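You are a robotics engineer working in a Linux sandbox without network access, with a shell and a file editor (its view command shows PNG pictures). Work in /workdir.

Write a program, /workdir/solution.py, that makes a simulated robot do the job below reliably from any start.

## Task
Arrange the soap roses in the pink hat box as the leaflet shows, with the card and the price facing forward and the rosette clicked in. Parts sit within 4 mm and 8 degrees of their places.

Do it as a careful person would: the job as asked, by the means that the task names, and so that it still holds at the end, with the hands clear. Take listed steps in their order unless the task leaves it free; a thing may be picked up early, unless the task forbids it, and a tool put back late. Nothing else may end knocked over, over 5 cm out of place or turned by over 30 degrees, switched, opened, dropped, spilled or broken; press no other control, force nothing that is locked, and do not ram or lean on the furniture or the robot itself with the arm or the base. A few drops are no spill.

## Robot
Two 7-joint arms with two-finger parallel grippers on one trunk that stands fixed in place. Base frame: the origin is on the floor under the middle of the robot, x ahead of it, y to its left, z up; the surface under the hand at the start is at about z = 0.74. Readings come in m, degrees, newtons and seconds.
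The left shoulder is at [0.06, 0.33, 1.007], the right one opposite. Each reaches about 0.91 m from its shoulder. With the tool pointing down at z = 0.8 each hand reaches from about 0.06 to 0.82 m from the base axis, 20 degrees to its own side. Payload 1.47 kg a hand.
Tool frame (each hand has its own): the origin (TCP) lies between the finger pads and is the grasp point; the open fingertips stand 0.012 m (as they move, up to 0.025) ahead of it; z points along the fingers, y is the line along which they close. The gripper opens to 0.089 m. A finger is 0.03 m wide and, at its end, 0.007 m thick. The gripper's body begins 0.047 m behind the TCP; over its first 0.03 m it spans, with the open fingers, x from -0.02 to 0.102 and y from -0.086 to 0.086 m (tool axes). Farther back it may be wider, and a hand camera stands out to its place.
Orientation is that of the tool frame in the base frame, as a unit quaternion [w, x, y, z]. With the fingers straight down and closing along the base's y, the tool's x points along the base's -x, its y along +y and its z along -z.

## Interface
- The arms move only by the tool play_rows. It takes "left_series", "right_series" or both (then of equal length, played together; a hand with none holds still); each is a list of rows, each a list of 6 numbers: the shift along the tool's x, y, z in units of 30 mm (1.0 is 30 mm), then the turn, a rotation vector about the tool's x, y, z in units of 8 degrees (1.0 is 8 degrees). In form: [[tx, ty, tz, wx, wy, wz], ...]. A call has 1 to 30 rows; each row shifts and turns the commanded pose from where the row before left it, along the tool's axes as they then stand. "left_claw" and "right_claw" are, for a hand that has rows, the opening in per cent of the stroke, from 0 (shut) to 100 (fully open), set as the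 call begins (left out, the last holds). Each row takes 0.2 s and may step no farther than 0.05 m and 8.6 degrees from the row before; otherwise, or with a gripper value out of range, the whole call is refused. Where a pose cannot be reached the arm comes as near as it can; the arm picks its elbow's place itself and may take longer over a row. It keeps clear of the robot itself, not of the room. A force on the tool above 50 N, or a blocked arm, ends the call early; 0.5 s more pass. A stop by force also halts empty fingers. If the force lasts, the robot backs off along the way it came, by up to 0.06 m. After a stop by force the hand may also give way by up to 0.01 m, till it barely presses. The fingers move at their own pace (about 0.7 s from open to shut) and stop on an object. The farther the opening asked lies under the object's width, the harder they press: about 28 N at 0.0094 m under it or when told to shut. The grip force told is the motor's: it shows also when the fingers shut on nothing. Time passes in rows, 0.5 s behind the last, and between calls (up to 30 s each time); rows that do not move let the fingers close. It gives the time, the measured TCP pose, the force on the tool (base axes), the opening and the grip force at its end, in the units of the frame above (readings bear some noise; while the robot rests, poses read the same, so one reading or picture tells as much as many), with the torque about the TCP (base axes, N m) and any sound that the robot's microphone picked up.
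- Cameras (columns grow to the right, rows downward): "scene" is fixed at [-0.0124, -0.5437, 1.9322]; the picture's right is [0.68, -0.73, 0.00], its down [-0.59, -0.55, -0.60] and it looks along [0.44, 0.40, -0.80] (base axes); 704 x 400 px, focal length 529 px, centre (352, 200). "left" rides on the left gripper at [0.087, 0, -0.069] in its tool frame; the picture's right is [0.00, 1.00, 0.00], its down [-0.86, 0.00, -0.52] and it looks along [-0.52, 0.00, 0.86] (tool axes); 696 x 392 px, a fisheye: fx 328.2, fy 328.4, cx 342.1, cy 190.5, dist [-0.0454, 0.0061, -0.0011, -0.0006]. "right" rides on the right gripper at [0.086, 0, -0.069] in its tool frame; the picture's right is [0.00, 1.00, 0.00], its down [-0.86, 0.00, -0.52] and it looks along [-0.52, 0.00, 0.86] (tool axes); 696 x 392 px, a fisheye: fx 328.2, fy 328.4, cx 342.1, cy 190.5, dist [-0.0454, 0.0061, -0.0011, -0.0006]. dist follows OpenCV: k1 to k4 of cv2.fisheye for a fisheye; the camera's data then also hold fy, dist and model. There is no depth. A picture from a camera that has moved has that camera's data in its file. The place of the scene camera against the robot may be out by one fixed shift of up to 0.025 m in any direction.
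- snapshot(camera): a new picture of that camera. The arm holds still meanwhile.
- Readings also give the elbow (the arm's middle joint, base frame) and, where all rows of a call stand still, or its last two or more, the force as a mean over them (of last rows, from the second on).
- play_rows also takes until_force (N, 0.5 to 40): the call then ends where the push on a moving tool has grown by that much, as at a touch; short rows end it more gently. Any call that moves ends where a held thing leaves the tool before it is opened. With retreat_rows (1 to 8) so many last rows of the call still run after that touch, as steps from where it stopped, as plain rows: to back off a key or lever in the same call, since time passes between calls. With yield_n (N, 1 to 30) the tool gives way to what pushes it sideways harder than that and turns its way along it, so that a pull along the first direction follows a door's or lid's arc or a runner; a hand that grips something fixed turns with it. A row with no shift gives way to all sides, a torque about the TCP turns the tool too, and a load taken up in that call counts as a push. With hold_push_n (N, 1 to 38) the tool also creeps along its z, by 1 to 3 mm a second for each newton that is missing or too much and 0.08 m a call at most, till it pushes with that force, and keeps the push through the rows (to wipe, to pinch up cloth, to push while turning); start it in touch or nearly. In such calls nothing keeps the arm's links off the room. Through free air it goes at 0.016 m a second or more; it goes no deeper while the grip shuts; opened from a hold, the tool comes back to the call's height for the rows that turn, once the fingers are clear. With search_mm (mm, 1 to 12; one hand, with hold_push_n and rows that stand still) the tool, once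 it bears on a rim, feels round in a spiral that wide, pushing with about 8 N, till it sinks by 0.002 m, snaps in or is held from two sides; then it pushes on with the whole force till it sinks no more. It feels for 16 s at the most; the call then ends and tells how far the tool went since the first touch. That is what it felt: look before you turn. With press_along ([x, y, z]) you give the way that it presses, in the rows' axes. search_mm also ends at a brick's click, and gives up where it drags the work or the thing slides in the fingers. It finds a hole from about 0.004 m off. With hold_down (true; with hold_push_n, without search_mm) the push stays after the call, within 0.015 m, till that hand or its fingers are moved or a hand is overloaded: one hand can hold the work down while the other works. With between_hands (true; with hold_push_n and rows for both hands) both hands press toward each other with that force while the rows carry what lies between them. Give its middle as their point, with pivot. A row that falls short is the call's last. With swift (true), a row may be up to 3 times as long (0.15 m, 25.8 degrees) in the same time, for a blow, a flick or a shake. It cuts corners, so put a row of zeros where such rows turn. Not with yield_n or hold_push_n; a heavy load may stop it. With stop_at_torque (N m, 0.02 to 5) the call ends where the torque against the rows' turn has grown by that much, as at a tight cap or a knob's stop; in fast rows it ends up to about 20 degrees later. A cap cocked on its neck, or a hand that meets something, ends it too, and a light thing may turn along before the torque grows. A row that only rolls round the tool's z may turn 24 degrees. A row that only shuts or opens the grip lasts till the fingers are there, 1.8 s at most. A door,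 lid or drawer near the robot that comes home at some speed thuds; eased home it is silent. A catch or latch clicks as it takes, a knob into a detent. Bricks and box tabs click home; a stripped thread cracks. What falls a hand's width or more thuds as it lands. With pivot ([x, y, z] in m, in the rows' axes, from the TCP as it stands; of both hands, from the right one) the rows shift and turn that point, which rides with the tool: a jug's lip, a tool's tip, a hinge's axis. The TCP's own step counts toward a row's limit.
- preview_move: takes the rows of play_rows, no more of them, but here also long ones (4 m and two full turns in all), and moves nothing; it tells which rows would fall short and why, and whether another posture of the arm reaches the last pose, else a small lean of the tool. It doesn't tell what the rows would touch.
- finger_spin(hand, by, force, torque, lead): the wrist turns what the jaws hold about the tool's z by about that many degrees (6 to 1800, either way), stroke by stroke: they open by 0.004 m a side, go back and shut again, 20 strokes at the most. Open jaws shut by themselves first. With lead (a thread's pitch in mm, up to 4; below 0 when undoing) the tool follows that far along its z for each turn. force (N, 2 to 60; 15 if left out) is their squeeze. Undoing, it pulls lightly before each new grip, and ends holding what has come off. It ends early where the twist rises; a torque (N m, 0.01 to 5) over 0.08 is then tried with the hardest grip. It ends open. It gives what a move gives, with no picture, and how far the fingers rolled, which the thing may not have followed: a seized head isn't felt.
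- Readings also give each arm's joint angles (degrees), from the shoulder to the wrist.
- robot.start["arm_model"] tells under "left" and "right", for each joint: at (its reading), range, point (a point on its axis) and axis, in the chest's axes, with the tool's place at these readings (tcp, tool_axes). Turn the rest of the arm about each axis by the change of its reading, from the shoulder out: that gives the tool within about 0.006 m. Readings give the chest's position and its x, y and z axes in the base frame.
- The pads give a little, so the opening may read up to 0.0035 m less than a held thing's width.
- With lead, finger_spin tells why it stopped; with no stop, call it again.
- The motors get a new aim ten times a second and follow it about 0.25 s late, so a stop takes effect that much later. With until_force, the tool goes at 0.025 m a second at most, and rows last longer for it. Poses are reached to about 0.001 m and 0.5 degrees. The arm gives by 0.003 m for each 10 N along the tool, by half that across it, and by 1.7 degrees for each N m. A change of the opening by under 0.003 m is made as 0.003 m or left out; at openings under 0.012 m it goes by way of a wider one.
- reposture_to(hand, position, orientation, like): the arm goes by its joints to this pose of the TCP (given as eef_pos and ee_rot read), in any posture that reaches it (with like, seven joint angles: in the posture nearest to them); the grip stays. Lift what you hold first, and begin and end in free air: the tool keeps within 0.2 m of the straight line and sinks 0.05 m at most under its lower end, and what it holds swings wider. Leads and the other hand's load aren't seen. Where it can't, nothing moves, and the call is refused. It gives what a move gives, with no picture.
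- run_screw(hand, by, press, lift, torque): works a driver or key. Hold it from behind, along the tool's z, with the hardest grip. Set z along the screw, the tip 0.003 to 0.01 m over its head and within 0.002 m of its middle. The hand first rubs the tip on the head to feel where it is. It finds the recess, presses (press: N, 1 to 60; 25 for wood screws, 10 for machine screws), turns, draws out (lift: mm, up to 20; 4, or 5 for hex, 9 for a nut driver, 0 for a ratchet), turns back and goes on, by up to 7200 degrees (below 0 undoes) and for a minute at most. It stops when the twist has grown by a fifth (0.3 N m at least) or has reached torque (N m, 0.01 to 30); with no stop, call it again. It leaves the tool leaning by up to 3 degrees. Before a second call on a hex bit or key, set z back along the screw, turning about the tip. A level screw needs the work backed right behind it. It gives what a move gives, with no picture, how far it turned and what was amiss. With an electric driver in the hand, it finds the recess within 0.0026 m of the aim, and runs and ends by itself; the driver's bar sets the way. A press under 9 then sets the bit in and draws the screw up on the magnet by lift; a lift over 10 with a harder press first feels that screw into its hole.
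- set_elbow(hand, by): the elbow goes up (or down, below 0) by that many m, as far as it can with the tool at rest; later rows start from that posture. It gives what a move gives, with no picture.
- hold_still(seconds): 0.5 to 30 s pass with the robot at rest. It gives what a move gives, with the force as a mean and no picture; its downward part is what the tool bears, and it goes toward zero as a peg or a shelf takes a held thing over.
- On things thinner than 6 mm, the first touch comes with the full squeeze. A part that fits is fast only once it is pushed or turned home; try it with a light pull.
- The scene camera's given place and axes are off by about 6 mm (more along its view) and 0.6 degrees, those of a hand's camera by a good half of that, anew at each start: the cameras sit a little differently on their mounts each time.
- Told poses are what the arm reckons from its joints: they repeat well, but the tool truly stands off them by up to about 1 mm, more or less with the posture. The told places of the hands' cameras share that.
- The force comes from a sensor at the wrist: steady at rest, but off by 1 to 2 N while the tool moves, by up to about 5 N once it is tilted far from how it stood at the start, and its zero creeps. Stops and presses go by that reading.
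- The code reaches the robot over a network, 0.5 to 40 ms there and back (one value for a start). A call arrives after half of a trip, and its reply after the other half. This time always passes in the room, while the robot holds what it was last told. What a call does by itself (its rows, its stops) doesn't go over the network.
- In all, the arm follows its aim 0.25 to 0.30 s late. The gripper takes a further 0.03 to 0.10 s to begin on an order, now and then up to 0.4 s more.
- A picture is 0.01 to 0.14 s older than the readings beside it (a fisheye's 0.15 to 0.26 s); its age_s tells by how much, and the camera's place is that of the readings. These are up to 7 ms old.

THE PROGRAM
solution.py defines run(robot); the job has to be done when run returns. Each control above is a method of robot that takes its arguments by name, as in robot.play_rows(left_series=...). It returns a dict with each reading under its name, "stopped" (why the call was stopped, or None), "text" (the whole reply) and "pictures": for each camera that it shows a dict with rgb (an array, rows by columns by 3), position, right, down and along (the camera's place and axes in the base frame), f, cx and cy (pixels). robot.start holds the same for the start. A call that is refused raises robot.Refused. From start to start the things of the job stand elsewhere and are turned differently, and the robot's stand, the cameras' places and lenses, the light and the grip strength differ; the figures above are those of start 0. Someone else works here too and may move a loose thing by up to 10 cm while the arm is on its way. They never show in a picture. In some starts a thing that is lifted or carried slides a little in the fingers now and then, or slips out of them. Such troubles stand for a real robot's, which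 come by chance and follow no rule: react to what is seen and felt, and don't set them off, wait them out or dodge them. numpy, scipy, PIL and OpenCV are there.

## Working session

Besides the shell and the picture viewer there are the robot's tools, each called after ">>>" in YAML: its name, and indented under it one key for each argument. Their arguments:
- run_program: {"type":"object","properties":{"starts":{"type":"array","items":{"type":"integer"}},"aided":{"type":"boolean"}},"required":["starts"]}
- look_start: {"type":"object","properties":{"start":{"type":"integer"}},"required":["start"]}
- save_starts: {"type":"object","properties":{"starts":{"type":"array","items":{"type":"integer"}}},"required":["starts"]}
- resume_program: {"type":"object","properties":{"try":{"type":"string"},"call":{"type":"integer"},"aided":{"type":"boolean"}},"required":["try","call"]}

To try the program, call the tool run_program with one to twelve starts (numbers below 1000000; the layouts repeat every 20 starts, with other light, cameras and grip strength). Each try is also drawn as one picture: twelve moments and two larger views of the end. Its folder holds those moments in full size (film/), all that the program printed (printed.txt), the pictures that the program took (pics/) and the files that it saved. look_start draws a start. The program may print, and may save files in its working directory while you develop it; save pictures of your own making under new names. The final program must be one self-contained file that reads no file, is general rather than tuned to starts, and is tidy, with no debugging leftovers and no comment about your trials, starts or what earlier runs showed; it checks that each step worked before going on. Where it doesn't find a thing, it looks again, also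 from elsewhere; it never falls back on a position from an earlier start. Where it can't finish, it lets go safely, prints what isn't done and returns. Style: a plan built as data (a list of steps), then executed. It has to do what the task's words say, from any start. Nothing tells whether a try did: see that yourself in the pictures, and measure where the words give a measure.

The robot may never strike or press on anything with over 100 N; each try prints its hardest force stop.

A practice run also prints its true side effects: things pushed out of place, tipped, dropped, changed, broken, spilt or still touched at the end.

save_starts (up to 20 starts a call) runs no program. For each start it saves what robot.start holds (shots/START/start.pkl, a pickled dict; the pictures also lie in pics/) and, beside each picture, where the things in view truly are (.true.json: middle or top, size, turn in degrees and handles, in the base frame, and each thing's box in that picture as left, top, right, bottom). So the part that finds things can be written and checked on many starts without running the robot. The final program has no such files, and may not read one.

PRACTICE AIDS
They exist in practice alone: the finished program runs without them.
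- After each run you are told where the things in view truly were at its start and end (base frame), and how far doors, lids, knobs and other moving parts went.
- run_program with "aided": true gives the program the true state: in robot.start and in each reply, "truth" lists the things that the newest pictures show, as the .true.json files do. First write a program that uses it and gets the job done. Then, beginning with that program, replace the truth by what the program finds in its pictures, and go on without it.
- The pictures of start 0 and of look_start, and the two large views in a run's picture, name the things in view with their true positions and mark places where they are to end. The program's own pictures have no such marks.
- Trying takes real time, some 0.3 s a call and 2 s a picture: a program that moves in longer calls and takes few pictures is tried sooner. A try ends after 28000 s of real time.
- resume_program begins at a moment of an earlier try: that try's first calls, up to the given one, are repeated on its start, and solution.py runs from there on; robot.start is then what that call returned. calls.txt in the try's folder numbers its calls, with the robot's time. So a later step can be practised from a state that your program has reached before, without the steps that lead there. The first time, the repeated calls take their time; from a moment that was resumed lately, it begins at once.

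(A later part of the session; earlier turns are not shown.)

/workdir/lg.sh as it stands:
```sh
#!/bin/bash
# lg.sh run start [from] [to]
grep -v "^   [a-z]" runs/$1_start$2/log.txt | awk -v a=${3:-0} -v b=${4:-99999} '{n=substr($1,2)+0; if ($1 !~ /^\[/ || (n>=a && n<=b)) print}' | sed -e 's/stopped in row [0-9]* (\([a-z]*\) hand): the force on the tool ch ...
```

>>> run_program:
  starts: [113,114,115,116,117,118,119,120,121,122]
  aided: true

```text
start 113: the program ran to its end; ended at 1530 s after 1053 calls; force stops 0; side effects: none; picture: runs/038_start113/film.png
truly, at the start (base frame, m): pink hat box middle [0.61, 0.021, 0.781], turned -99.0 degrees; green foam riser middle [0.568, -0.173, 0.777], turned -90.0 degrees; pink soap rose middle [0.311, -0.133, 0.759], turned 105.0 degrees; cream soap rose middle [0.427, 0.1, 0.759], turned 125.0 degrees; pink soap rose middle [0.773, 0.456, 0.759], turned -74.0 degrees; cream soap rose middle [0.5, 0.342, 0.789], turned -90.0 degrees; pink soap rose middle [0.389, 0.443, 0.759], turned -62.0 degrees; cream soap rose middle [0.789, 0.274, 0.759], turned 149.0 degrees; pink soap rose middle [0.785, 0.369, 0.759], turned -165.0 degrees; cream soap rose middle [0.365, 0.186, 0.759], turned -86.0 degrees; pink soap rose middle [0.773, -0.341, 0.759], turned 91.0 degrees; cream soap rose middle [0.633, 0.342, 0.789], turned -90.0 degrees; red soap rose middle [0.6, 0.473, 0.759], turned -133.0 degrees; red soap rose middle [0.565, 0.341, 0.789], turned -90.0 degrees; red soap rose middle [0.566, 0.208, 0.789], turned -90.0 degrees; red soap rose middle [0.701, 0.208, 0.789], turned -90.0 degrees
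truly, at the end (base frame, m): pink hat box middle [0.608, 0.021, 0.781], turned -99.0 degrees; green foam riser middle [0.614, 0.02, 0.839], turned -99.0 degrees; pink soap rose middle [0.686, 0.057, 0.827], turned -159.0 degrees; cream soap rose middle [0.628, -0.06, 0.827], turned -9.0 degrees; pink soap rose middle [0.578, -0.052, 0.827], turned 99.0 degrees; cream soap rose middle [0.65, 0.086, 0.827], turned -153.0 degrees; pink soap rose middle [0.539, 0.034, 0.827], turned 23.0 degrees; cream soap rose middle [0.543, -0.016, 0.827], turned 111.0 degrees; pink soap rose middle [0.672, -0.038, 0.827], turned -129.0 degrees; cream soap rose middle [0.561, 0.072, 0.827], turned -155.0 degrees; pink soap rose middle [0.602, 0.099, 0.827], turned 172.0 degrees; cream soap rose middle [0.694, 0.009, 0.827], turned -69.0 degrees; red soap rose middle [0.595, -0.017, 0.861], turned -80.0 degrees; red soap rose middle [0.606, 0.061, 0.861], turned -129.0 degrees; red soap rose middle [0.65, 0.041, 0.861], turned -80.0 degrees; red soap rose middle [0.643, -0.01, 0.861], turned -129.0 degrees
854 red rose in inner hole 2: the red rose is not where it was expected
1053 end: sim 1530 s, real 1788 s, of it robot 1587 s, 326 MB

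start 114: the program ran to its end; ended at 1634 s after 1108 calls; force stops 1, the hardest at 77 N; side effects: none; picture: runs/038_start114/film.png
truly, at the start (base frame, m): pink hat box middle [0.623, 0.018, 0.781], turned -93.0 degrees; green foam riser middle [0.498, -0.162, 0.777], turned -89.0 degrees; pink soap rose middle [0.694, -0.137, 0.789], turned -89.0 degrees; cream soap rose middle [0.393, 0.217, 0.759], turned -113.0 degrees; pink soap rose middle [0.699, 0.274, 0.789], turned -90.0 degrees; cream soap rose middle [0.411, 0.383, 0.759], turned 42.0 degrees; pink soap rose middle [0.5, 0.208, 0.789], turned -90.0 degrees; cream soap rose middle [0.292, 0.211, 0.759], turned -128.0 degrees; pink soap rose middle [0.682, 0.453, 0.759], turned -6.0 degrees; cream soap rose middle [0.632, 0.207, 0.789], turned -90.0 degrees; pink soap rose middle [0.704, -0.369, 0.759], turned 84.0 degrees; cream soap rose middle [0.789, 0.415, 0.759], turned 161.0 degrees; red soap rose middle [0.591, 0.448, 0.759], turned 170.0 degrees; red soap rose middle [0.421, 0.033, 0.759], turned 52.0 degrees; red soap rose middle [0.513, 0.454, 0.759], turned 21.0 degrees; red soap rose middle [0.775, 0.315, 0.759], turned 78.0 degrees
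truly, at the end (base frame, m): pink hat box middle [0.619, 0.02, 0.781], turned -94.0 degrees; green foam riser middle [0.625, 0.019, 0.839], turned -97.0 degrees; pink soap rose middle [0.694, 0.06, 0.827], turned -94.0 degrees; cream soap rose middle [0.656, 0.094, 0.827], turned 176.0 degrees; pink soap rose middle [0.609, 0.097, 0.827], turned -64.0 degrees; cream soap rose middle [0.556, -0.022, 0.827], turned 160.0 degrees; pink soap rose middle [0.688, -0.032, 0.827], turned -52.0 degrees; cream soap rose middle [0.565, 0.072, 0.827], turned 116.0 degrees; pink soap rose middle [0.546, 0.027, 0.827], turned 13.0 degrees; cream soap rose middle [0.706, 0.014, 0.827], turned -64.0 degrees; pink soap rose middle [0.593, -0.053, 0.827], turned 105.0 degrees; cream soap rose middle [0.646, -0.059, 0.827], turned 128.0 degrees; red soap rose middle [0.584, 0.024, 0.861], turned 37.0 degrees; red soap rose middle [0.661, 0.04, 0.861], turned 82.0 degrees; red soap rose middle [0.656, -0.008, 0.861], turned 129.0 degrees; red soap rose middle [0.617, 0.059, 0.861], turned 131.0 degrees
446 cream rose in outer hole 4: the right hand has no room to look
826 red rose in inner hole 3: the left arm was stopped on its way: stopped (left hand): the force on the tool passed its limit at 77 N (the readings are from after the stop); the commanded pose is now the measured one
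1108 end: sim 1634 s, real 1878 s, of it robot 1672 s, 327 MB

start 115: the program ran to its end; ended at 1545 s after 1036 calls; force stops 0; side effects: none; picture: runs/038_start115/film.png
truly, at the start (base frame, m): pink hat box middle [0.599, 0.007, 0.781], turned 179.0 degrees; green foam riser middle [0.568, -0.173, 0.777], turned -90.0 degrees; pink soap rose middle [0.61, -0.377, 0.759], turned -18.0 degrees; cream soap rose middle [0.386, 0.178, 0.759], turned -136.0 degrees; pink soap rose middle [0.392, 0.441, 0.753], turned -128.0 degrees; cream soap rose middle [0.739, 0.45, 0.759], turned -111.0 degrees; pink soap rose middle [0.5, 0.208, 0.789], turned -90.0 degrees; cream soap rose middle [0.632, 0.274, 0.789], turned -90.0 degrees; pink soap rose middle [0.626, 0.441, 0.759], turned 14.0 degrees; cream soap rose middle [0.632, 0.207, 0.789], turned -90.0 degrees; pink soap rose middle [0.834, -0.286, 0.759], turned -132.0 degrees; cream soap rose middle [0.633, 0.342, 0.789], turned -90.0 degrees; red soap rose middle [0.498, 0.448, 0.759], turned -74.0 degrees; red soap rose middle [0.772, 0.286, 0.759], turned -138.0 degrees; red soap rose middle [0.795, 0.362, 0.759], turned -144.0 degrees; red soap rose middle [0.701, 0.208, 0.789], turned -90.0 degrees
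truly, at the end (base frame, m): pink hat box middle [0.59, 0.0, 0.781], turned -90.0 degrees; green foam riser middle [0.597, 0.0, 0.839], turned -90.0 degrees; pink soap rose middle [0.576, 0.074, 0.827], turned -84.0 degrees; cream soap rose middle [0.537, 0.046, 0.827], turned -156.0 degrees; pink soap rose middle [0.519, -0.002, 0.827], turned 110.0 degrees; cream soap rose middle [0.533, -0.048, 0.827], turned 108.0 degrees; pink soap rose middle [0.663, 0.046, 0.827], turned -74.0 degrees; cream soap rose middle [0.623, 0.072, 0.827], turned -84.0 degrees; pink soap rose middle [0.572, -0.071, 0.827], turned -1.0 degrees; cream soap rose middle [0.678, 0.001, 0.827], turned -132.0 degrees; pink soap rose middle [0.659, -0.048, 0.827], turned 78.0 degrees; cream soap rose middle [0.623, -0.076, 0.827], turned -165.0 degrees; red soap rose middle [0.555, 0.0, 0.861], turned 48.0 degrees; red soap rose middle [0.631, -0.021, 0.861], turned 18.0 degrees; red soap rose middle [0.583, -0.039, 0.861], turned 61.0 degrees; red soap rose middle [0.629, 0.026, 0.861], turned -120.0 degrees
1036 end: sim 1545 s, real 1761 s, of it robot 1576 s, 327 MB

start 116: the program ran to its end; ended at 1698 s after 1169 calls; force stops 0; side effects: none; picture: runs/038_start116/film.png
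truly, at the start (base frame, m): pink hat box middle [0.634, 0.012, 0.781], turned -91.0 degrees; green foam riser middle [0.585, -0.192, 0.777], turned -90.0 degrees; pink soap rose middle [0.317, -0.175, 0.759], turned 19.0 degrees; cream soap rose middle [0.499, 0.275, 0.789], turned -90.0 degrees; pink soap rose middle [0.856, 0.295, 0.759], turned 102.0 degrees; cream soap rose middle [0.5, 0.342, 0.789], turned -90.0 degrees; pink soap rose middle [0.412, 0.144, 0.759], turned -90.0 degrees; cream soap rose middle [0.632, 0.274, 0.789], turned -90.0 degrees; pink soap rose middle [0.584, 0.452, 0.759], turned -141.0 degrees; cream soap rose middle [0.691, 0.438, 0.759], turned 141.0 degrees; pink soap rose middle [0.805, -0.363, 0.759], turned -99.0 degrees; cream soap rose middle [0.489, 0.469, 0.759], turned 81.0 degrees; red soap rose middle [0.368, 0.335, 0.759], turned 107.0 degrees; red soap rose middle [0.391, 0.217, 0.759], turned -99.0 degrees; red soap rose middle [0.382, 0.025, 0.759], turned 92.0 degrees; red soap rose middle [0.701, 0.208, 0.789], turned -90.0 degrees
truly, at the end (base frame, m): pink hat box middle [0.633, 0.012, 0.781], turned -91.0 degrees; green foam riser middle [0.639, 0.011, 0.839], turned -90.0 degrees; pink soap rose middle [0.614, 0.085, 0.827], turned 155.0 degrees; cream soap rose middle [0.666, 0.088, 0.827], turned -15.0 degrees; pink soap rose middle [0.703, -0.037, 0.827], turned -138.0 degrees; cream soap rose middle [0.661, -0.064, 0.827], turned 120.0 degrees; pink soap rose middle [0.704, 0.06, 0.827], turned -32.0 degrees; cream soap rose middle [0.72, 0.011, 0.827], turned -71.0 degrees; pink soap rose middle [0.559, 0.013, 0.827], turned 31.0 degrees; cream soap rose middle [0.691, 0.438, 0.759], turned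 141.0 degrees; pink soap rose middle [0.613, -0.064, 0.827], turned 55.0 degrees; cream soap rose middle [0.574, -0.035, 0.827], turned 48.0 degrees; red soap rose middle [0.625, -0.028, 0.861], turned 72.0 degrees; red soap rose middle [0.625, 0.05, 0.861], turned -121.0 degrees; red soap rose middle [0.673, -0.01, 0.861], turned -169.0 degrees; red soap rose middle [0.674, 0.033, 0.861], turned -88.0 degrees
576 cream rose in outer hole 10: the cream rose is not where it was expected
731 cream rose in outer hole 10: the cream rose is not where it was expected
780 cream rose in outer hole 10: the cream rose is not where it was expected
828 cream rose in outer hole 10: the cream rose is not where it was expected
1169 not done: cream rose in outer hole 10
1169 end: sim 1698 s, real 1996 s, of it robot 1711 s, 325 MB

start 117: the program ran to its end; ended at 2032 s after 1391 calls; force stops 0; side effects: none; picture: runs/038_start117/film.png
truly, at the start (base frame, m): pink hat box middle [0.625, 0.023, 0.781], turned -103.0 degrees; green foam riser middle [0.568, -0.213, 0.777], turned -95.0 degrees; pink soap rose middle [0.467, -0.242, 0.767], turned 156.0 degrees; cream soap rose middle [0.42, 0.456, 0.759], turned -49.0 degrees; pink soap rose middle [0.353, 0.033, 0.759], turned -140.0 degrees; cream soap rose middle [0.5, 0.342, 0.789], turned -90.0 degrees; pink soap rose middle [0.5, 0.208, 0.789], turned -90.0 degrees; cream soap rose middle [0.786, 0.341, 0.759], turned -124.0 degrees; pink soap rose middle [0.701, 0.342, 0.789], turned -90.0 degrees; cream soap rose middle [0.632, 0.207, 0.789], turned -90.0 degrees; pink soap rose middle [0.383, -0.074, 0.759], turned 44.0 degrees; cream soap rose middle [0.308, 0.213, 0.759], turned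 -131.0 degrees; red soap rose middle [0.764, 0.464, 0.759], turned -177.0 degrees; red soap rose middle [0.641, 0.431, 0.759], turned 47.0 degrees; red soap rose middle [0.566, 0.208, 0.789], turned -90.0 degrees; red soap rose middle [0.701, 0.208, 0.789], turned -90.0 degrees
truly, at the end (base frame, m): pink hat box middle [0.595, 0.136, 0.781], turned -125.0 degrees; green foam riser middle [0.601, 0.132, 0.839], turned -124.0 degrees; pink soap rose middle [0.535, 0.176, 0.827], turned 1.0 degrees; cream soap rose middle [0.521, 0.13, 0.827], turned 132.0 degrees; pink soap rose middle [0.536, 0.087, 0.827], turned -119.0 degrees; cream soap rose middle [0.661, 0.177, 0.827], turned -107.0 degrees; pink soap rose middle [0.681, 0.135, 0.827], turned -83.0 degrees; cream soap rose middle [0.576, 0.056, 0.827], turned -71.0 degrees; pink soap rose middle [0.624, 0.057, 0.827], turned -179.0 degrees; cream soap rose middle [0.667, 0.089, 0.827], turned -143.0 degrees; pink soap rose middle [0.624, 0.204, 0.827], turned 133.0 degrees; cream soap rose middle [0.573, 0.208, 0.827], turned 97.0 degrees; red soap rose middle [0.567, 0.156, 0.861], turned -126.0 degrees; red soap rose middle [0.653, 0.492, 0.753], turned 7.0 degrees; red soap rose middle [0.569, 0.107, 0.861], turned -70.0 degrees; red soap rose middle [0.614, 0.093, 0.861], turned -88.0 degrees
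815 red rose in inner hole 4: the red rose is not in its place
899 red rose in inner hole 5: the left hand has no room to grip the red rose
1121 red rose in inner hole 5: it is not in sight
1192 red rose in inner hole 5: it is not in sight
1266 red rose in inner hole 5: it is not in sight
1391 not done: red rose in inner hole 5
1391 end: sim 2032 s, real 2377 s, of it robot 2030 s, 334 MB

start 118: the program ran to its end; ended at 1744 s after 1175 calls; force stops 1, the hardest at 60 N; side effects: none; picture: runs/038_start118/film.png
truly, at the start (base frame, m): pink hat box middle [0.631, -0.038, 0.781], turned -97.0 degrees; green foam riser middle [0.438, -0.222, 0.774], turned 7.0 degrees; pink soap rose middle [0.604, -0.248, 0.767], turned -175.0 degrees; cream soap rose middle [0.34, 0.254, 0.759], turned 71.0 degrees; pink soap rose middle [0.699, 0.224, 0.789], turned -90.0 degrees; cream soap rose middle [0.422, 0.226, 0.759], turned 1.0 degrees; pink soap rose middle [0.5, 0.158, 0.789], turned -90.0 degrees; cream soap rose middle [0.794, 0.252, 0.759], turned 161.0 degrees; pink soap rose middle [0.578, 0.414, 0.759], turned 68.0 degrees; cream soap rose middle [0.453, -0.047, 0.759], turned -27.0 degrees; pink soap rose middle [0.533, -0.419, 0.759], turned 53.0 degrees; cream soap rose middle [0.633, 0.292, 0.789], turned -90.0 degrees; red soap rose middle [0.695, 0.42, 0.759], turned 156.0 degrees; red soap rose middle [0.384, 0.345, 0.759], turned 108.0 degrees; red soap rose middle [0.397, 0.093, 0.759], turned 164.0 degrees; red soap rose middle [0.701, 0.158, 0.789], turned -90.0 degrees
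truly, at the end (base frame, m): pink hat box middle [0.608, 0.01, 0.781], turned -97.0 degrees; green foam riser middle [0.614, 0.008, 0.839], turned -26.0 degrees; pink soap rose middle [0.599, 0.088, 0.827], turned 141.0 degrees; cream soap rose middle [0.631, -0.066, 0.827], turned 113.0 degrees; pink soap rose middle [0.672, -0.046, 0.827], turned -142.0 degrees; cream soap rose middle [0.556, 0.065, 0.827], turned 125.0 degrees; pink soap rose middle [0.684, 0.049, 0.827], turned -51.0 degrees; cream soap rose middle [0.545, -0.031, 0.827], turned 67.0 degrees; pink soap rose middle [0.583, -0.064, 0.827], turned 17.0 degrees; cream soap rose middle [0.647, 0.082, 0.827], turned 137.0 degrees; pink soap rose middle [0.534, 0.019, 0.827], turned 161.0 degrees; cream soap rose middle [0.695, 0.0, 0.827], turned -139.0 degrees; red soap rose middle [0.643, -0.021, 0.861], turned 144.0 degrees; red soap rose middle [0.573, 0.013, 0.861], turned 111.0 degrees; red soap rose middle [0.605, 0.049, 0.861], turned 149.0 degrees; red soap rose middle [0.651, 0.027, 0.861], turned -91.0 degrees
468 cream rose in outer hole 4: the right arm found no free way
747 cream rose in outer hole 4: the cream rose slipped out of the fingers
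924 red rose in inner hole 3: the right arm was stopped on its way: stopped (right hand): the force on the tool passed its limit at 60 N (the readings are from after the stop); the commanded pose is now the measured one
1175 end: sim 1744 s, real 2037 s, of it robot 1808 s, 325 MB

start 119: the program ran to its end; ended at 1649 s after 1123 calls; force stops 0; side effects: none; picture: runs/038_start119/film.png
truly, at the start (base frame, m): pink hat box middle [0.618, 0.05, 0.781], turned -92.0 degrees; green foam riser middle [0.558, -0.157, 0.777], turned -93.0 degrees; pink soap rose middle [0.8, -0.232, 0.759], turned 74.0 degrees; cream soap rose middle [0.383, 0.022, 0.759], turned 79.0 degrees; pink soap rose middle [0.789, 0.326, 0.759], turned 104.0 degrees; cream soap rose middle [0.705, 0.45, 0.759], turned -147.0 degrees; pink soap rose middle [0.42, 0.399, 0.759], turned -176.0 degrees; cream soap rose middle [0.632, 0.274, 0.789], turned -90.0 degrees; pink soap rose middle [0.701, 0.342, 0.789], turned -90.0 degrees; cream soap rose middle [0.632, 0.207, 0.789], turned -90.0 degrees; pink soap rose middle [0.407, -0.394, 0.759], turned 119.0 degrees; cream soap rose middle [0.594, 0.434, 0.759], turned 145.0 degrees; red soap rose middle [0.268, 0.122, 0.759], turned -111.0 degrees; red soap rose middle [0.512, 0.416, 0.759], turned 132.0 degrees; red soap rose middle [0.566, 0.208, 0.789], turned -90.0 degrees; red soap rose middle [0.418, 0.133, 0.759], turned 13.0 degrees
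truly, at the end (base frame, m): pink hat box middle [0.607, 0.09, 0.781], turned -94.0 degrees; green foam riser middle [0.613, 0.089, 0.839], turned -96.0 degrees; pink soap rose middle [0.597, 0.167, 0.827], turned 110.0 degrees; cream soap rose middle [0.629, 0.014, 0.827], turned 26.0 degrees; pink soap rose middle [0.674, 0.041, 0.827], turned -167.0 degrees; cream soap rose middle [0.548, 0.051, 0.827], turned -76.0 degrees; pink soap rose middle [0.537, 0.097, 0.827], turned 81.0 degrees; cream soap rose middle [0.642, 0.163, 0.827], turned -67.0 degrees; pink soap rose middle [0.678, 0.128, 0.827], turned -100.0 degrees; cream soap rose middle [0.689, 0.082, 0.827], turned -141.0 degrees; pink soap rose middle [0.581, 0.017, 0.827], turned 116.0 degrees; cream soap rose middle [0.556, 0.138, 0.827], turned 127.0 degrees; red soap rose middle [0.595, 0.052, 0.861], turned 8.0 degrees; red soap rose middle [0.605, 0.129, 0.861], turned 109.0 degrees; red soap rose middle [0.647, 0.111, 0.861], turned 174.0 degrees; red soap rose middle [0.645, 0.064, 0.861], turned 114.0 degrees
543 pink rose in outer hole 3: the pink rose is not where it was expected
1123 end: sim 1649 s, real 1916 s, of it robot 1680 s, 326 MB

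start 120: the program ran to its end; ended at 4576 s after 2908 calls; force stops 0; side effects: none; picture: runs/038_start120/film.png
truly, at the start (base frame, m): pink hat box middle [0.616, 0.036, 0.781], turned -81.0 degrees; green foam riser middle [0.38, -0.041, 0.769], turned 19.0 degrees; pink soap rose middle [0.456, -0.395, 0.759], turned -27.0 degrees; cream soap rose middle [0.332, 0.179, 0.759], turned -52.0 degrees; pink soap rose middle [0.784, 0.373, 0.759], turned 36.0 degrees; cream soap rose middle [0.393, 0.386, 0.759], turned 89.0 degrees; pink soap rose middle [0.496, 0.207, 0.789], turned -91.0 degrees; cream soap rose middle [0.582, 0.447, 0.759], turned -171.0 degrees; pink soap rose middle [0.7, 0.337, 0.789], turned -91.0 degrees; cream soap rose middle [0.628, 0.203, 0.789], turned -91.0 degrees; pink soap rose middle [0.321, -0.188, 0.759], turned 44.0 degrees; cream soap rose middle [0.407, 0.305, 0.756], turned 159.0 degrees; red soap rose middle [0.565, 0.272, 0.789], turned -91.0 degrees; red soap rose middle [0.564, 0.338, 0.789], turned -91.0 degrees; red soap rose middle [0.563, 0.205, 0.789], turned -91.0 degrees; red soap rose middle [0.683, 0.446, 0.759], turned 169.0 degrees
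truly, at the end (base frame, m): pink hat box middle [0.576, -0.058, 0.781], turned -71.0 degrees; green foam riser middle [0.546, -0.081, 0.845], turned 47.0 degrees; pink soap rose middle [0.534, 0.005, 0.827], turned 152.0 degrees; cream soap rose middle [0.344, 0.179, 0.753], turned -45.0 degrees; pink soap rose middle [0.655, -0.081, 0.827], turned -174.0 degrees; pink soap rose middle [0.448, 0.619, 0.753], turned 107.0 degrees; cream soap rose middle [0.582, 0.447, 0.759], turned -171.0 degrees; pink soap rose middle [0.328, -0.181, 0.753], turned -122.0 degrees; cream soap rose middle [0.626, -0.12, 0.827], turned 139.0 degrees; pink soap rose middle [0.627, 0.005, 0.827], turned 149.0 degrees; cream soap rose middle [0.429, 0.178, 0.756], turned -21.0 degrees; red soap rose middle [0.431, -0.155, 0.776], turned 29.0 degrees; red soap rose middle [0.357, 0.324, 0.753], turned 77.0 degrees; red soap rose middle [0.625, -0.032, 0.823], turned -54.0 degrees; red soap rose middle [0.683, 0.446, 0.759], turned 169.0 degrees; red soap rose middle [0.742, -0.362, 0.753], turned -93.0 degrees
153 rosette in its socket: the rosette is not where it was expected
335 cream rose in outer hole 6: the cream rose is not where it was expected
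412 cream rose in outer hole 8: the cream rose is not in its place
551 pink rose in outer hole 5: the pink rose slipped out of the fingers
821 pink rose in outer hole 3: the box is not in sight
833 pink rose in outer hole 1: the box is not in sight
1030 cream rose in outer hole 10: the box is not in sight
1042 cream rose in outer hole 2: the box is not in sight
1186 cream rose in outer hole 6: the box is not in sight
1198 cream rose in outer hole 8: the box is not in sight
1344 cream rose in outer hole 10: the box is not in sight
1356 cream rose in outer hole 2: the box is not in sight
1496 cream rose in outer hole 6: the box is not in sight
1508 cream rose in outer hole 8: the box is not in sight
1605 cream rose in outer hole 10: the cream rose slipped out of the fingers
1739 pink rose in outer hole 3: the box is not in sight
1751 pink rose in outer hole 1: the box is not in sight
1896 pink rose in outer hole 3: the box is not in sight
1908 pink rose in outer hole 1: the box is not in sight
2054 pink rose in outer hole 3: the box is not in sight
2066 pink rose in outer hole 1: the box is not in sight
2206 cream rose in outer hole 2: the box is not in sight
2218 cream rose in outer hole 6: the box is not in sight
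2357 cream rose in outer hole 8: the box is not in sight
2369 cream rose in outer hole 10: the box is not in sight
2516 cream rose in outer hole 2: the box is not in sight
2650 red rose in inner hole 4: the red rose is not in its place
2766 red rose in inner hole 3: the box is not in sight
2778 red rose in inner hole 5: the box is not in sight
2901 red rose in inner hole 2: the box is not in sight
2908 not done: cream rose in outer hole 6
2908 not done: cream rose in outer hole 8
2908 not done: pink rose in outer hole 3
2908 not done: cream rose in outer hole 10
2908 not done: cream rose in outer hole 2
2908 not done: pink rose in outer hole 1
2908 not done: red rose in inner hole 4
2908 not done: red rose in inner hole 3
2908 not done: red rose in inner hole 5
2908 not done: red rose in inner hole 2
2908 not done: red rose in inner hole 1
2908 not done: card in the tube
2908 not done: audit
2908 end: sim 4576 s, real 5607 s, of it robot 4138 s, 372 MB

start 121: the program ran to its end; ended at 1783 s after 1223 calls; force stops 0; side effects: none; picture: runs/038_start121/film.png
truly, at the start (base frame, m): pink hat box middle [0.604, 0.02, 0.781], turned -100.0 degrees; green foam riser middle [0.58, -0.187, 0.777], turned -90.0 degrees; pink soap rose middle [0.667, -0.217, 0.761], turned 167.0 degrees; cream soap rose middle [0.404, 0.026, 0.759], turned -28.0 degrees; pink soap rose middle [0.699, 0.274, 0.789], turned -90.0 degrees; cream soap rose middle [0.362, 0.423, 0.759], turned -52.0 degrees; pink soap rose middle [0.5, 0.208, 0.789], turned -90.0 degrees; cream soap rose middle [0.632, 0.274, 0.789], turned -90.0 degrees; pink soap rose middle [0.364, 0.163, 0.759], turned -161.0 degrees; cream soap rose middle [0.371, 0.268, 0.759],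 turned 3.0 degrees; pink soap rose middle [0.759, -0.349, 0.759], turned 135.0 degrees; cream soap rose middle [0.792, 0.409, 0.759], turned -24.0 degrees; red soap rose middle [0.49, 0.471, 0.759], turned 124.0 degrees; red soap rose middle [0.565, 0.341, 0.789], turned -90.0 degrees; red soap rose middle [0.566, 0.207, 0.789], turned -90.0 degrees; red soap rose middle [0.701, 0.207, 0.789], turned -90.0 degrees
truly, at the end (base frame, m): pink hat box middle [0.598, 0.022, 0.781], turned -100.0 degrees; green foam riser middle [0.604, 0.02, 0.839], turned -100.0 degrees; pink soap rose middle [0.665, -0.217, 0.761], turned 166.0 degrees; cream soap rose middle [0.639, 0.092, 0.827], turned 159.0 degrees; pink soap rose middle [0.66, -0.037, 0.827], turned -130.0 degrees; cream soap rose middle [0.549, 0.079, 0.827], turned 97.0 degrees; pink soap rose middle [0.677, 0.055, 0.827], turned 152.0 degrees; cream soap rose middle [0.684, 0.007, 0.827], turned -130.0 degrees; pink soap rose middle [0.566, -0.05, 0.827], turned -178.0 degrees; cream soap rose middle [0.614, -0.058, 0.827], turned 70.0 degrees; pink soap rose middle [0.525, 0.034, 0.827], turned 133.0 degrees; cream soap rose middle [0.532, -0.014, 0.827], turned 2.0 degrees; red soap rose middle [0.564, 0.028, 0.861], turned 102.0 degrees; red soap rose middle [0.596, 0.061, 0.861], turned -94.0 degrees; red soap rose middle [0.64, 0.04, 0.861], turned -178.0 degrees; red soap rose middle [0.632, -0.01, 0.861], turned -57.0 degrees
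484 pink rose in outer hole 9: the right hand has no room to grip the pink rose
604 cream rose in outer hole 10: the fingers missed the cream rose
757 pink rose in outer hole 9: the right hand has no room to grip the pink rose
858 pink rose in outer hole 9: the right hand has no room to grip the pink rose
908 pink rose in outer hole 9: the right hand has no room to grip the pink rose
1223 not done: pink rose in outer hole 9
1223 end: sim 1783 s, real 2125 s, of it robot 1806 s, 326 MB

start 122: the program ran to its end; ended at 1568 s after 1094 calls; force stops 0; side effects: none; picture: runs/038_start122/film.png
truly, at the start (base frame, m): pink hat box middle [0.603, -0.021, 0.781], turned -87.0 degrees; green foam riser middle [0.319, -0.168, 0.769], turned 101.0 degrees; pink soap rose middle [0.701, -0.198, 0.789], turned -90.0 degrees; cream soap rose middle [0.588, 0.411, 0.759], turned 72.0 degrees; pink soap rose middle [0.557, 0.377, 0.756], turned 42.0 degrees; cream soap rose middle [0.38, 0.373, 0.753], turned -71.0 degrees; pink soap rose middle [0.375, 0.154, 0.759], turned -24.0 degrees; cream soap rose middle [0.632, 0.224, 0.789], turned -90.0 degrees; pink soap rose middle [0.369, 0.259, 0.759], turned 133.0 degrees; cream soap rose middle [0.632, 0.157, 0.789], turned -90.0 degrees; pink soap rose middle [0.78, -0.284, 0.759], turned 47.0 degrees; cream soap rose middle [0.687, 0.392, 0.759], turned 31.0 degrees; red soap rose middle [0.566, 0.225, 0.789], turned -90.0 degrees; red soap rose middle [0.388, -0.013, 0.759], turned 106.0 degrees; red soap rose middle [0.566, 0.158, 0.789], turned -90.0 degrees; red soap rose middle [0.789, 0.305, 0.759], turned -89.0 degrees
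truly, at the end (base frame, m): pink hat box middle [0.602, -0.021, 0.781], turned -86.0 degrees; green foam riser middle [0.608, -0.021, 0.839], turned 130.0 degrees; pink soap rose middle [0.667, 0.032, 0.827], turned -41.0 degrees; cream soap rose middle [0.541, 0.024, 0.827], turned -8.0 degrees; pink soap rose middle [0.528, -0.025, 0.827], turned -153.0 degrees; cream soap rose middle [0.547, -0.072, 0.827], turned -155.0 degrees; pink soap rose middle [0.672, -0.062, 0.827], turned -101.0 degrees; cream soap rose middle [0.629, 0.058, 0.827], turned -104.0 degrees; pink soap rose middle [0.587, -0.093, 0.827], turned 34.0 degrees; cream soap rose middle [0.688, -0.018, 0.827], turned -72.0 degrees; pink soap rose middle [0.581, 0.055, 0.827], turned -115.0 degrees; cream soap rose middle [0.638, -0.095, 0.827], turned 4.0 degrees; red soap rose middle [0.643, -0.042, 0.861], turned -58.0 degrees; red soap rose middle [0.593, 0.018, 0.861], turned 76.0 degrees; red soap rose middle [0.64, 0.006, 0.861], turned -92.0 degrees; red soap rose middle [0.567, -0.021, 0.861], turned -28.0 degrees
577 cream rose in outer hole 10: the left hand has no room to grip the cream rose
625 cream rose in outer hole 2: the left hand has no room to grip the cream rose
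1094 end: sim 1568 s, real 1857 s, of it robot 1597 s, 325 MB
```

```bash
cd /workdir
./lg.sh 038 114 790 830 | cut -c1-220; echo; ./lg.sh 038 118 890 926 | cut -c1-220
```

```text
[795 1155s 1275r] fit fit_0795_50.jpg red at [0.7758 0.3151 0.7596] moved [ 0.4 -0.7 -2.5] [ 0.4 -0.7 -0. ] match [[0.78, 0.86], [0.88, 0.92]] true-est red soap rose [-0.8 -0.1 -0.6]
[798 1160s 1278r] claw left 0.0 0.0048
[806 1172s 1290r] fit fit_0806_51.jpg red at [0.4487 0.0801 0.9395] moved [-0.2 -1.4 0.6] [-0.6 0.7 0. ] match [[0.89]] true-est red soap rose [ 1.3 -0.1 0.5]
[811 1181s 1298r] claw right 0.033 0.0391
[825 1202s 1321r] swing off left False [ 62. 49. -85. 1. -15. 2. 79.] elbow [-0.12 -0.19 -0.17] q [ 96. 75. -84. 139. -6. -67. 87.]
[826 1204s 1325r] stop: reposture_to the force on the tool passed its limit a None [-1.1, 0.9, 1.5] [-0.1, 0.1, 1.4]
[826 1204s 1325r] !! red rose in inner hole 3: the left arm was stopped on its way: stopped (left hand): the force on the tool passed its limit at 77 N (the readings are from after the stop); the commanded pose is now th

[895 1306s 1482r] fit fit_0895_52.jpg red at [0.3983 0.0928 0.7596] moved [ 0.4 0.4 -0.6] [ 1.9 -0.7 -0. ] match [[0.74, 0.75], [0.91, 0.93]] true-est red soap rose [-1.3 0.2 -0.6]
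[898 1311s 1486r] claw right 0.0 0.0048
[904 1321s 1496r] fit fit_0904_53.jpg red at [ 0.45 -0.0812 0.939 ] moved [-0.8 0.4 1.6] [0.2 1. 0. ] match [[0.92]] true-est red soap rose [-0. 0.2 1. ]
[909 1330s 1505r] claw left 0.033 0.0392
[923 1353s 1529r] swing off right False [ 63. 45. -76. 3. -6. 11. 77.] elbow [-0.16 0.18 -0.17] q [ 97. 81. -76. 143. 5. -68. 92.]
[924 1354s 1532r] stop: reposture_to the force on the tool passed its limit a None [0.1, 0.3, -0.8] [1.0, 0.2, 2.6]
[924 1354s 1532r] !! red rose in inner hole 3: the right arm was stopped on its way: stopped (right hand): the force on the tool passed its limit at 60 N (the readings are from after the stop); the commanded pose is now 
```

```bash
cd /workdir; sed -n 805,835p runs/038_start114/calls.txt | tr '\n' ';'; echo; ./lg.sh 038 114 760 900 | grep -E "PLAN|swing|REFUSED|stop" | cut -c1-220; echo;  ./lg.sh 038 118 860 1000 | grep -E "PLAN|swing|REFUSED|stop" | cut -c1-220; for s in 113 114 115 116 117 118 119 120 121 122; do echo $s $(grep -c "swing off .* False" runs/038_start$s/log.txt) $(grep -c REFUSED runs/038_start$s/log.txt); done; ls runs/038_start114 | grep -v fit_; sed -n 100,170p src/10_geo.py
```

```text
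805 1171.5 s hold_still;806 1171.6 s snapshot;807 1174.2 s reposture_to;808 1175.2 s reposture_to;809 1176.3 s play_rows;810 1179.1 s play_rows;811 1180.7 s play_rows;812 1181.7 s play_rows;813 1182.8 s play_rows;814 1184.2 s reposture_to;815 1185.4 s reposture_to;816 1187.4 s reposture_to;817 1189.4 s reposture_to;818 1191.3 s reposture_to;819 1193.7 s reposture_to;820 1195.3 s reposture_to;821 1196.4 s hold_still;822 1196.4 s snapshot;823 1197.7 s reposture_to;824 1199.5 s reposture_to;825 1202.5 s reposture_to;826 1204.0 s reposture_to;827 1206.2 s reposture_to;828 1208.4 s reposture_to;829 1210.0 s reposture_to;830 1211.8 s reposture_to;831 1213.6 s reposture_to;832 1214.7 s hold_still;833 1214.7 s snapshot;834 1216.5 s reposture_to;835 1217.6 s hold_still;
[767 1113s 1225r] swing off right False [-66. 43. 84. -0. 15. 0. -65.] elbow [ 0.11 -0.19 -0.13] q [-38. 61. 83. 147. 8. -69. -74.]
[782 1140s 1255r] stop: play_rows the force on the tool changed by as much None [-0.2, 0.9, 2.7] [-0.1, -0.4, 0.8]
[787 1144s 1267r] PLAN rose red [-0.0326 0.0237] (([0.7736, 0.3163, 0.7593]), 'lying', 'left', 'stem', 0.016, (2.4))
[825 1202s 1321r] swing off left False [ 62. 49. -85. 1. -15. 2. 79.] elbow [-0.12 -0.19 -0.17] q [ 96. 75. -84. 139. -6. -67. 87.]
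[826 1204s 1325r] stop: reposture_to the force on the tool passed its limit a None [-1.1, 0.9, 1.5] [-0.1, 0.1, 1.4]
[826 1204s 1325r] !! red rose in inner hole 3: the left arm was stopped on its way: stopped (left hand): the force on the tool passed its limit at 77 N (the readings are from after the stop); the commanded pose is now th
[858 1258s 1410r] stop: play_rows the force on the tool changed by as much None [-0.3, 0.8, 0.7] [0.0, -0.6, 2.5]
[863 1262s 1425r] PLAN rose red [0.0124 0.0383] (([ 0.3838, -0.2833, 0.7601]), 'lying', 'left', 'stem', 0.016, (2.0))

[868 1264s 1427r] swing off right False [ 60. 43. -80. -3. -3. -9. 68.] elbow [-0.09 0.19 -0.15] q [ 87. 70. -80. 135. -10. -77. 60.]
[880 1287s 1458r] stop: play_rows the force on the tool changed by as much None [-0.8, 0.4, 3.0] [0.7, -0.3, -0.5]
[885 1291s 1472r] PLAN rose red [-0.0326 0.0237] (([0.3986, 0.0921, 0.7592]), 'lying', 'right', 'stem', 0.016, (2.5))
[923 1353s 1529r] swing off right False [ 63. 45. -76. 3. -6. 11. 77.] elbow [-0.16 0.18 -0.17] q [ 97. 81. -76. 143. 5. -68. 92.]
[924 1354s 1532r] stop: reposture_to the force on the tool passed its limit a None [0.1, 0.3, -0.8] [1.0, 0.2, 2.6]
[924 1354s 1532r] !! red rose in inner hole 3: the right arm was stopped on its way: stopped (right hand): the force on the tool passed its limit at 60 N (the readings are from after the stop); the commanded pose is now 
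[956 1404s 1606r] stop: play_rows the force on the tool changed by as much None [0.0, 0.0, 0.0] [0.3, 0.2, -0.4]
[961 1408s 1621r] PLAN rose red [0.0124 0.0383] (([ 0.8172, -0.331 , 0.7592]), 'lying', 'right', 'stem', 0.016, (2.1))
113 0 0
114 3 0
115 1 0
116 1 0
117 4 0
118 3 0
119 3 0
120 1 1
121 0 1
122 0 0
audit.jpg
calls.txt
film
film.png
log.txt
pics
printed.txt
solution.py
truth.txt


def grid(*ranges):
    return np.array(list(itertools.product(*ranges)), float)


class Kinematics:
    """Forward and inverse kinematics of one arm, for many poses at once."""

    def __init__(self, model, chest):
        self.at = np.radians(model['at'])
        self.low, self.high = np.radians(model['range']).T + np.radians([[8], [-8]])
        self.low[3], self.high[3] = np.radians([24, 150])
        self.points = np.array(model['point']) + chest
        self.axes = unit(model['axis'])
        self.cross = np.array([np.cross(np.eye(3), a) for a in self.axes])
        tool_axes = Rotation.from_matrix(np.array(model['tool_axes']).T).as_matrix()
        self.tool = frame(np.array(model['tcp']) + chest, tool_axes)
        self.shoulder = self.points[0]

    def forward(self, q):
        """The tool's poses, the joints' axes and a point on each of them."""
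        n = len(q)
        T = np.tile(np.eye(4), (n, 1, 1))
        R, t = T[:, :3, :3], T[:, :3, 3]
        directions, points = np.empty((n, 7, 3)), np.empty((n, 7, 3))
        for j, K in enumerate(self.cross):
            directions[:, j], points[:, j] = R @ self.axes[j], R @ self.points[j] + t
            a = (q[:, j] - self.at[j])[:, None, None]
            R = R @ (np.eye(3) + np.sin(a) * K + (1 - np.cos(a)) * (K @ K))
            t = points[:, j] - R @ self.points[j]
        T[:, :3, :3], T[:, :3, 3] = R, t
        return T @ self.tool, directions, points

    def follow(self, poses, q, swing=None, steps=20):
        """Joint angles for the poses, reached from q, and which of them are reached."""
        for step in range(steps):
            T, directions, points = self.forward(q)
            spin = Rotation.from_matrix(poses[:, :3, :3] @ np.swapaxes(T[:, :3, :3], 1, 2))
            error = np.c_[poses[:, :3, 3] - T[:, :3, 3], 0.25 * spin.as_rotvec()]
            J = np.concatenate([np.cross(directions, T[:, None, :3, 3] - points), 0.25 * directions], 2)
            pull = np.zeros_like(q)
            if swing is not None and step < steps - 10:
                pull[:, 2] = 0.5 * (swing - q[:, 2])
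            ease = np.where((q <= self.low) | (q >= self.high), 0.05, 1.0) * [1, 1, 0.5, 1, 1, 1, 1]
            Jw = J * ease[:, :, None]
            rest = error - np.einsum('nji,nj->ni', J, pull)
            move = Jw @ np.linalg.solve(np.swapaxes(J, 1, 2) @ Jw + 2e-5 * np.eye(6), rest[:, :, None])
            move = move[:, :, 0] + pull
            move /= np.maximum(1, np.abs(move).max(1, keepdims=True) / 0.4)
            q = np.clip(q + move, self.low, self.high)
        return q, norm(error) < 0.001

    def solve(self, poses):
        """Joint angles for the poses, with the elbow as high as may be, and which are reached."""
        poses = np.asarray(poses).reshape(-1, 4, 4)
        best, done = np.zeros((len(poses), 7)), np.zeros(len(poses), bool)
        wrist = poses[:, :3, 3] - 0.25 * poses[:, :3, 2] - self.shoulder
        for swing in np.radians([0, 35, -35]):
            todo = np.flatnonzero(~done & (norm(wrist) < 0.76))
            if not len(todo):
                break
            q = np.tile(np.radians([0.0, 10, 0, 95, 0, 85, 0]), (len(todo), 1))
            q[:, 0] = -np.sign(self.shoulder[1]) * np.radians(azimuth(wrist[todo]))
            T, directions, _ = self.forward(q)
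            E = np.swapaxes(T[:, :3, :3], 1, 2) @ poses[todo, :3, :3]
            twist = np.arctan2(E[:, 1, 0] - E[:, 0, 1], E[:, 0, 0] + E[:, 1, 1])
            q[:, 6] = twist * np.sign((directions[:, 6] * T[:, :3, 2]).sum(1))
            best[todo], done[todo] = self.follow(poses[todo], q, swing, 32)
        return best, done
```

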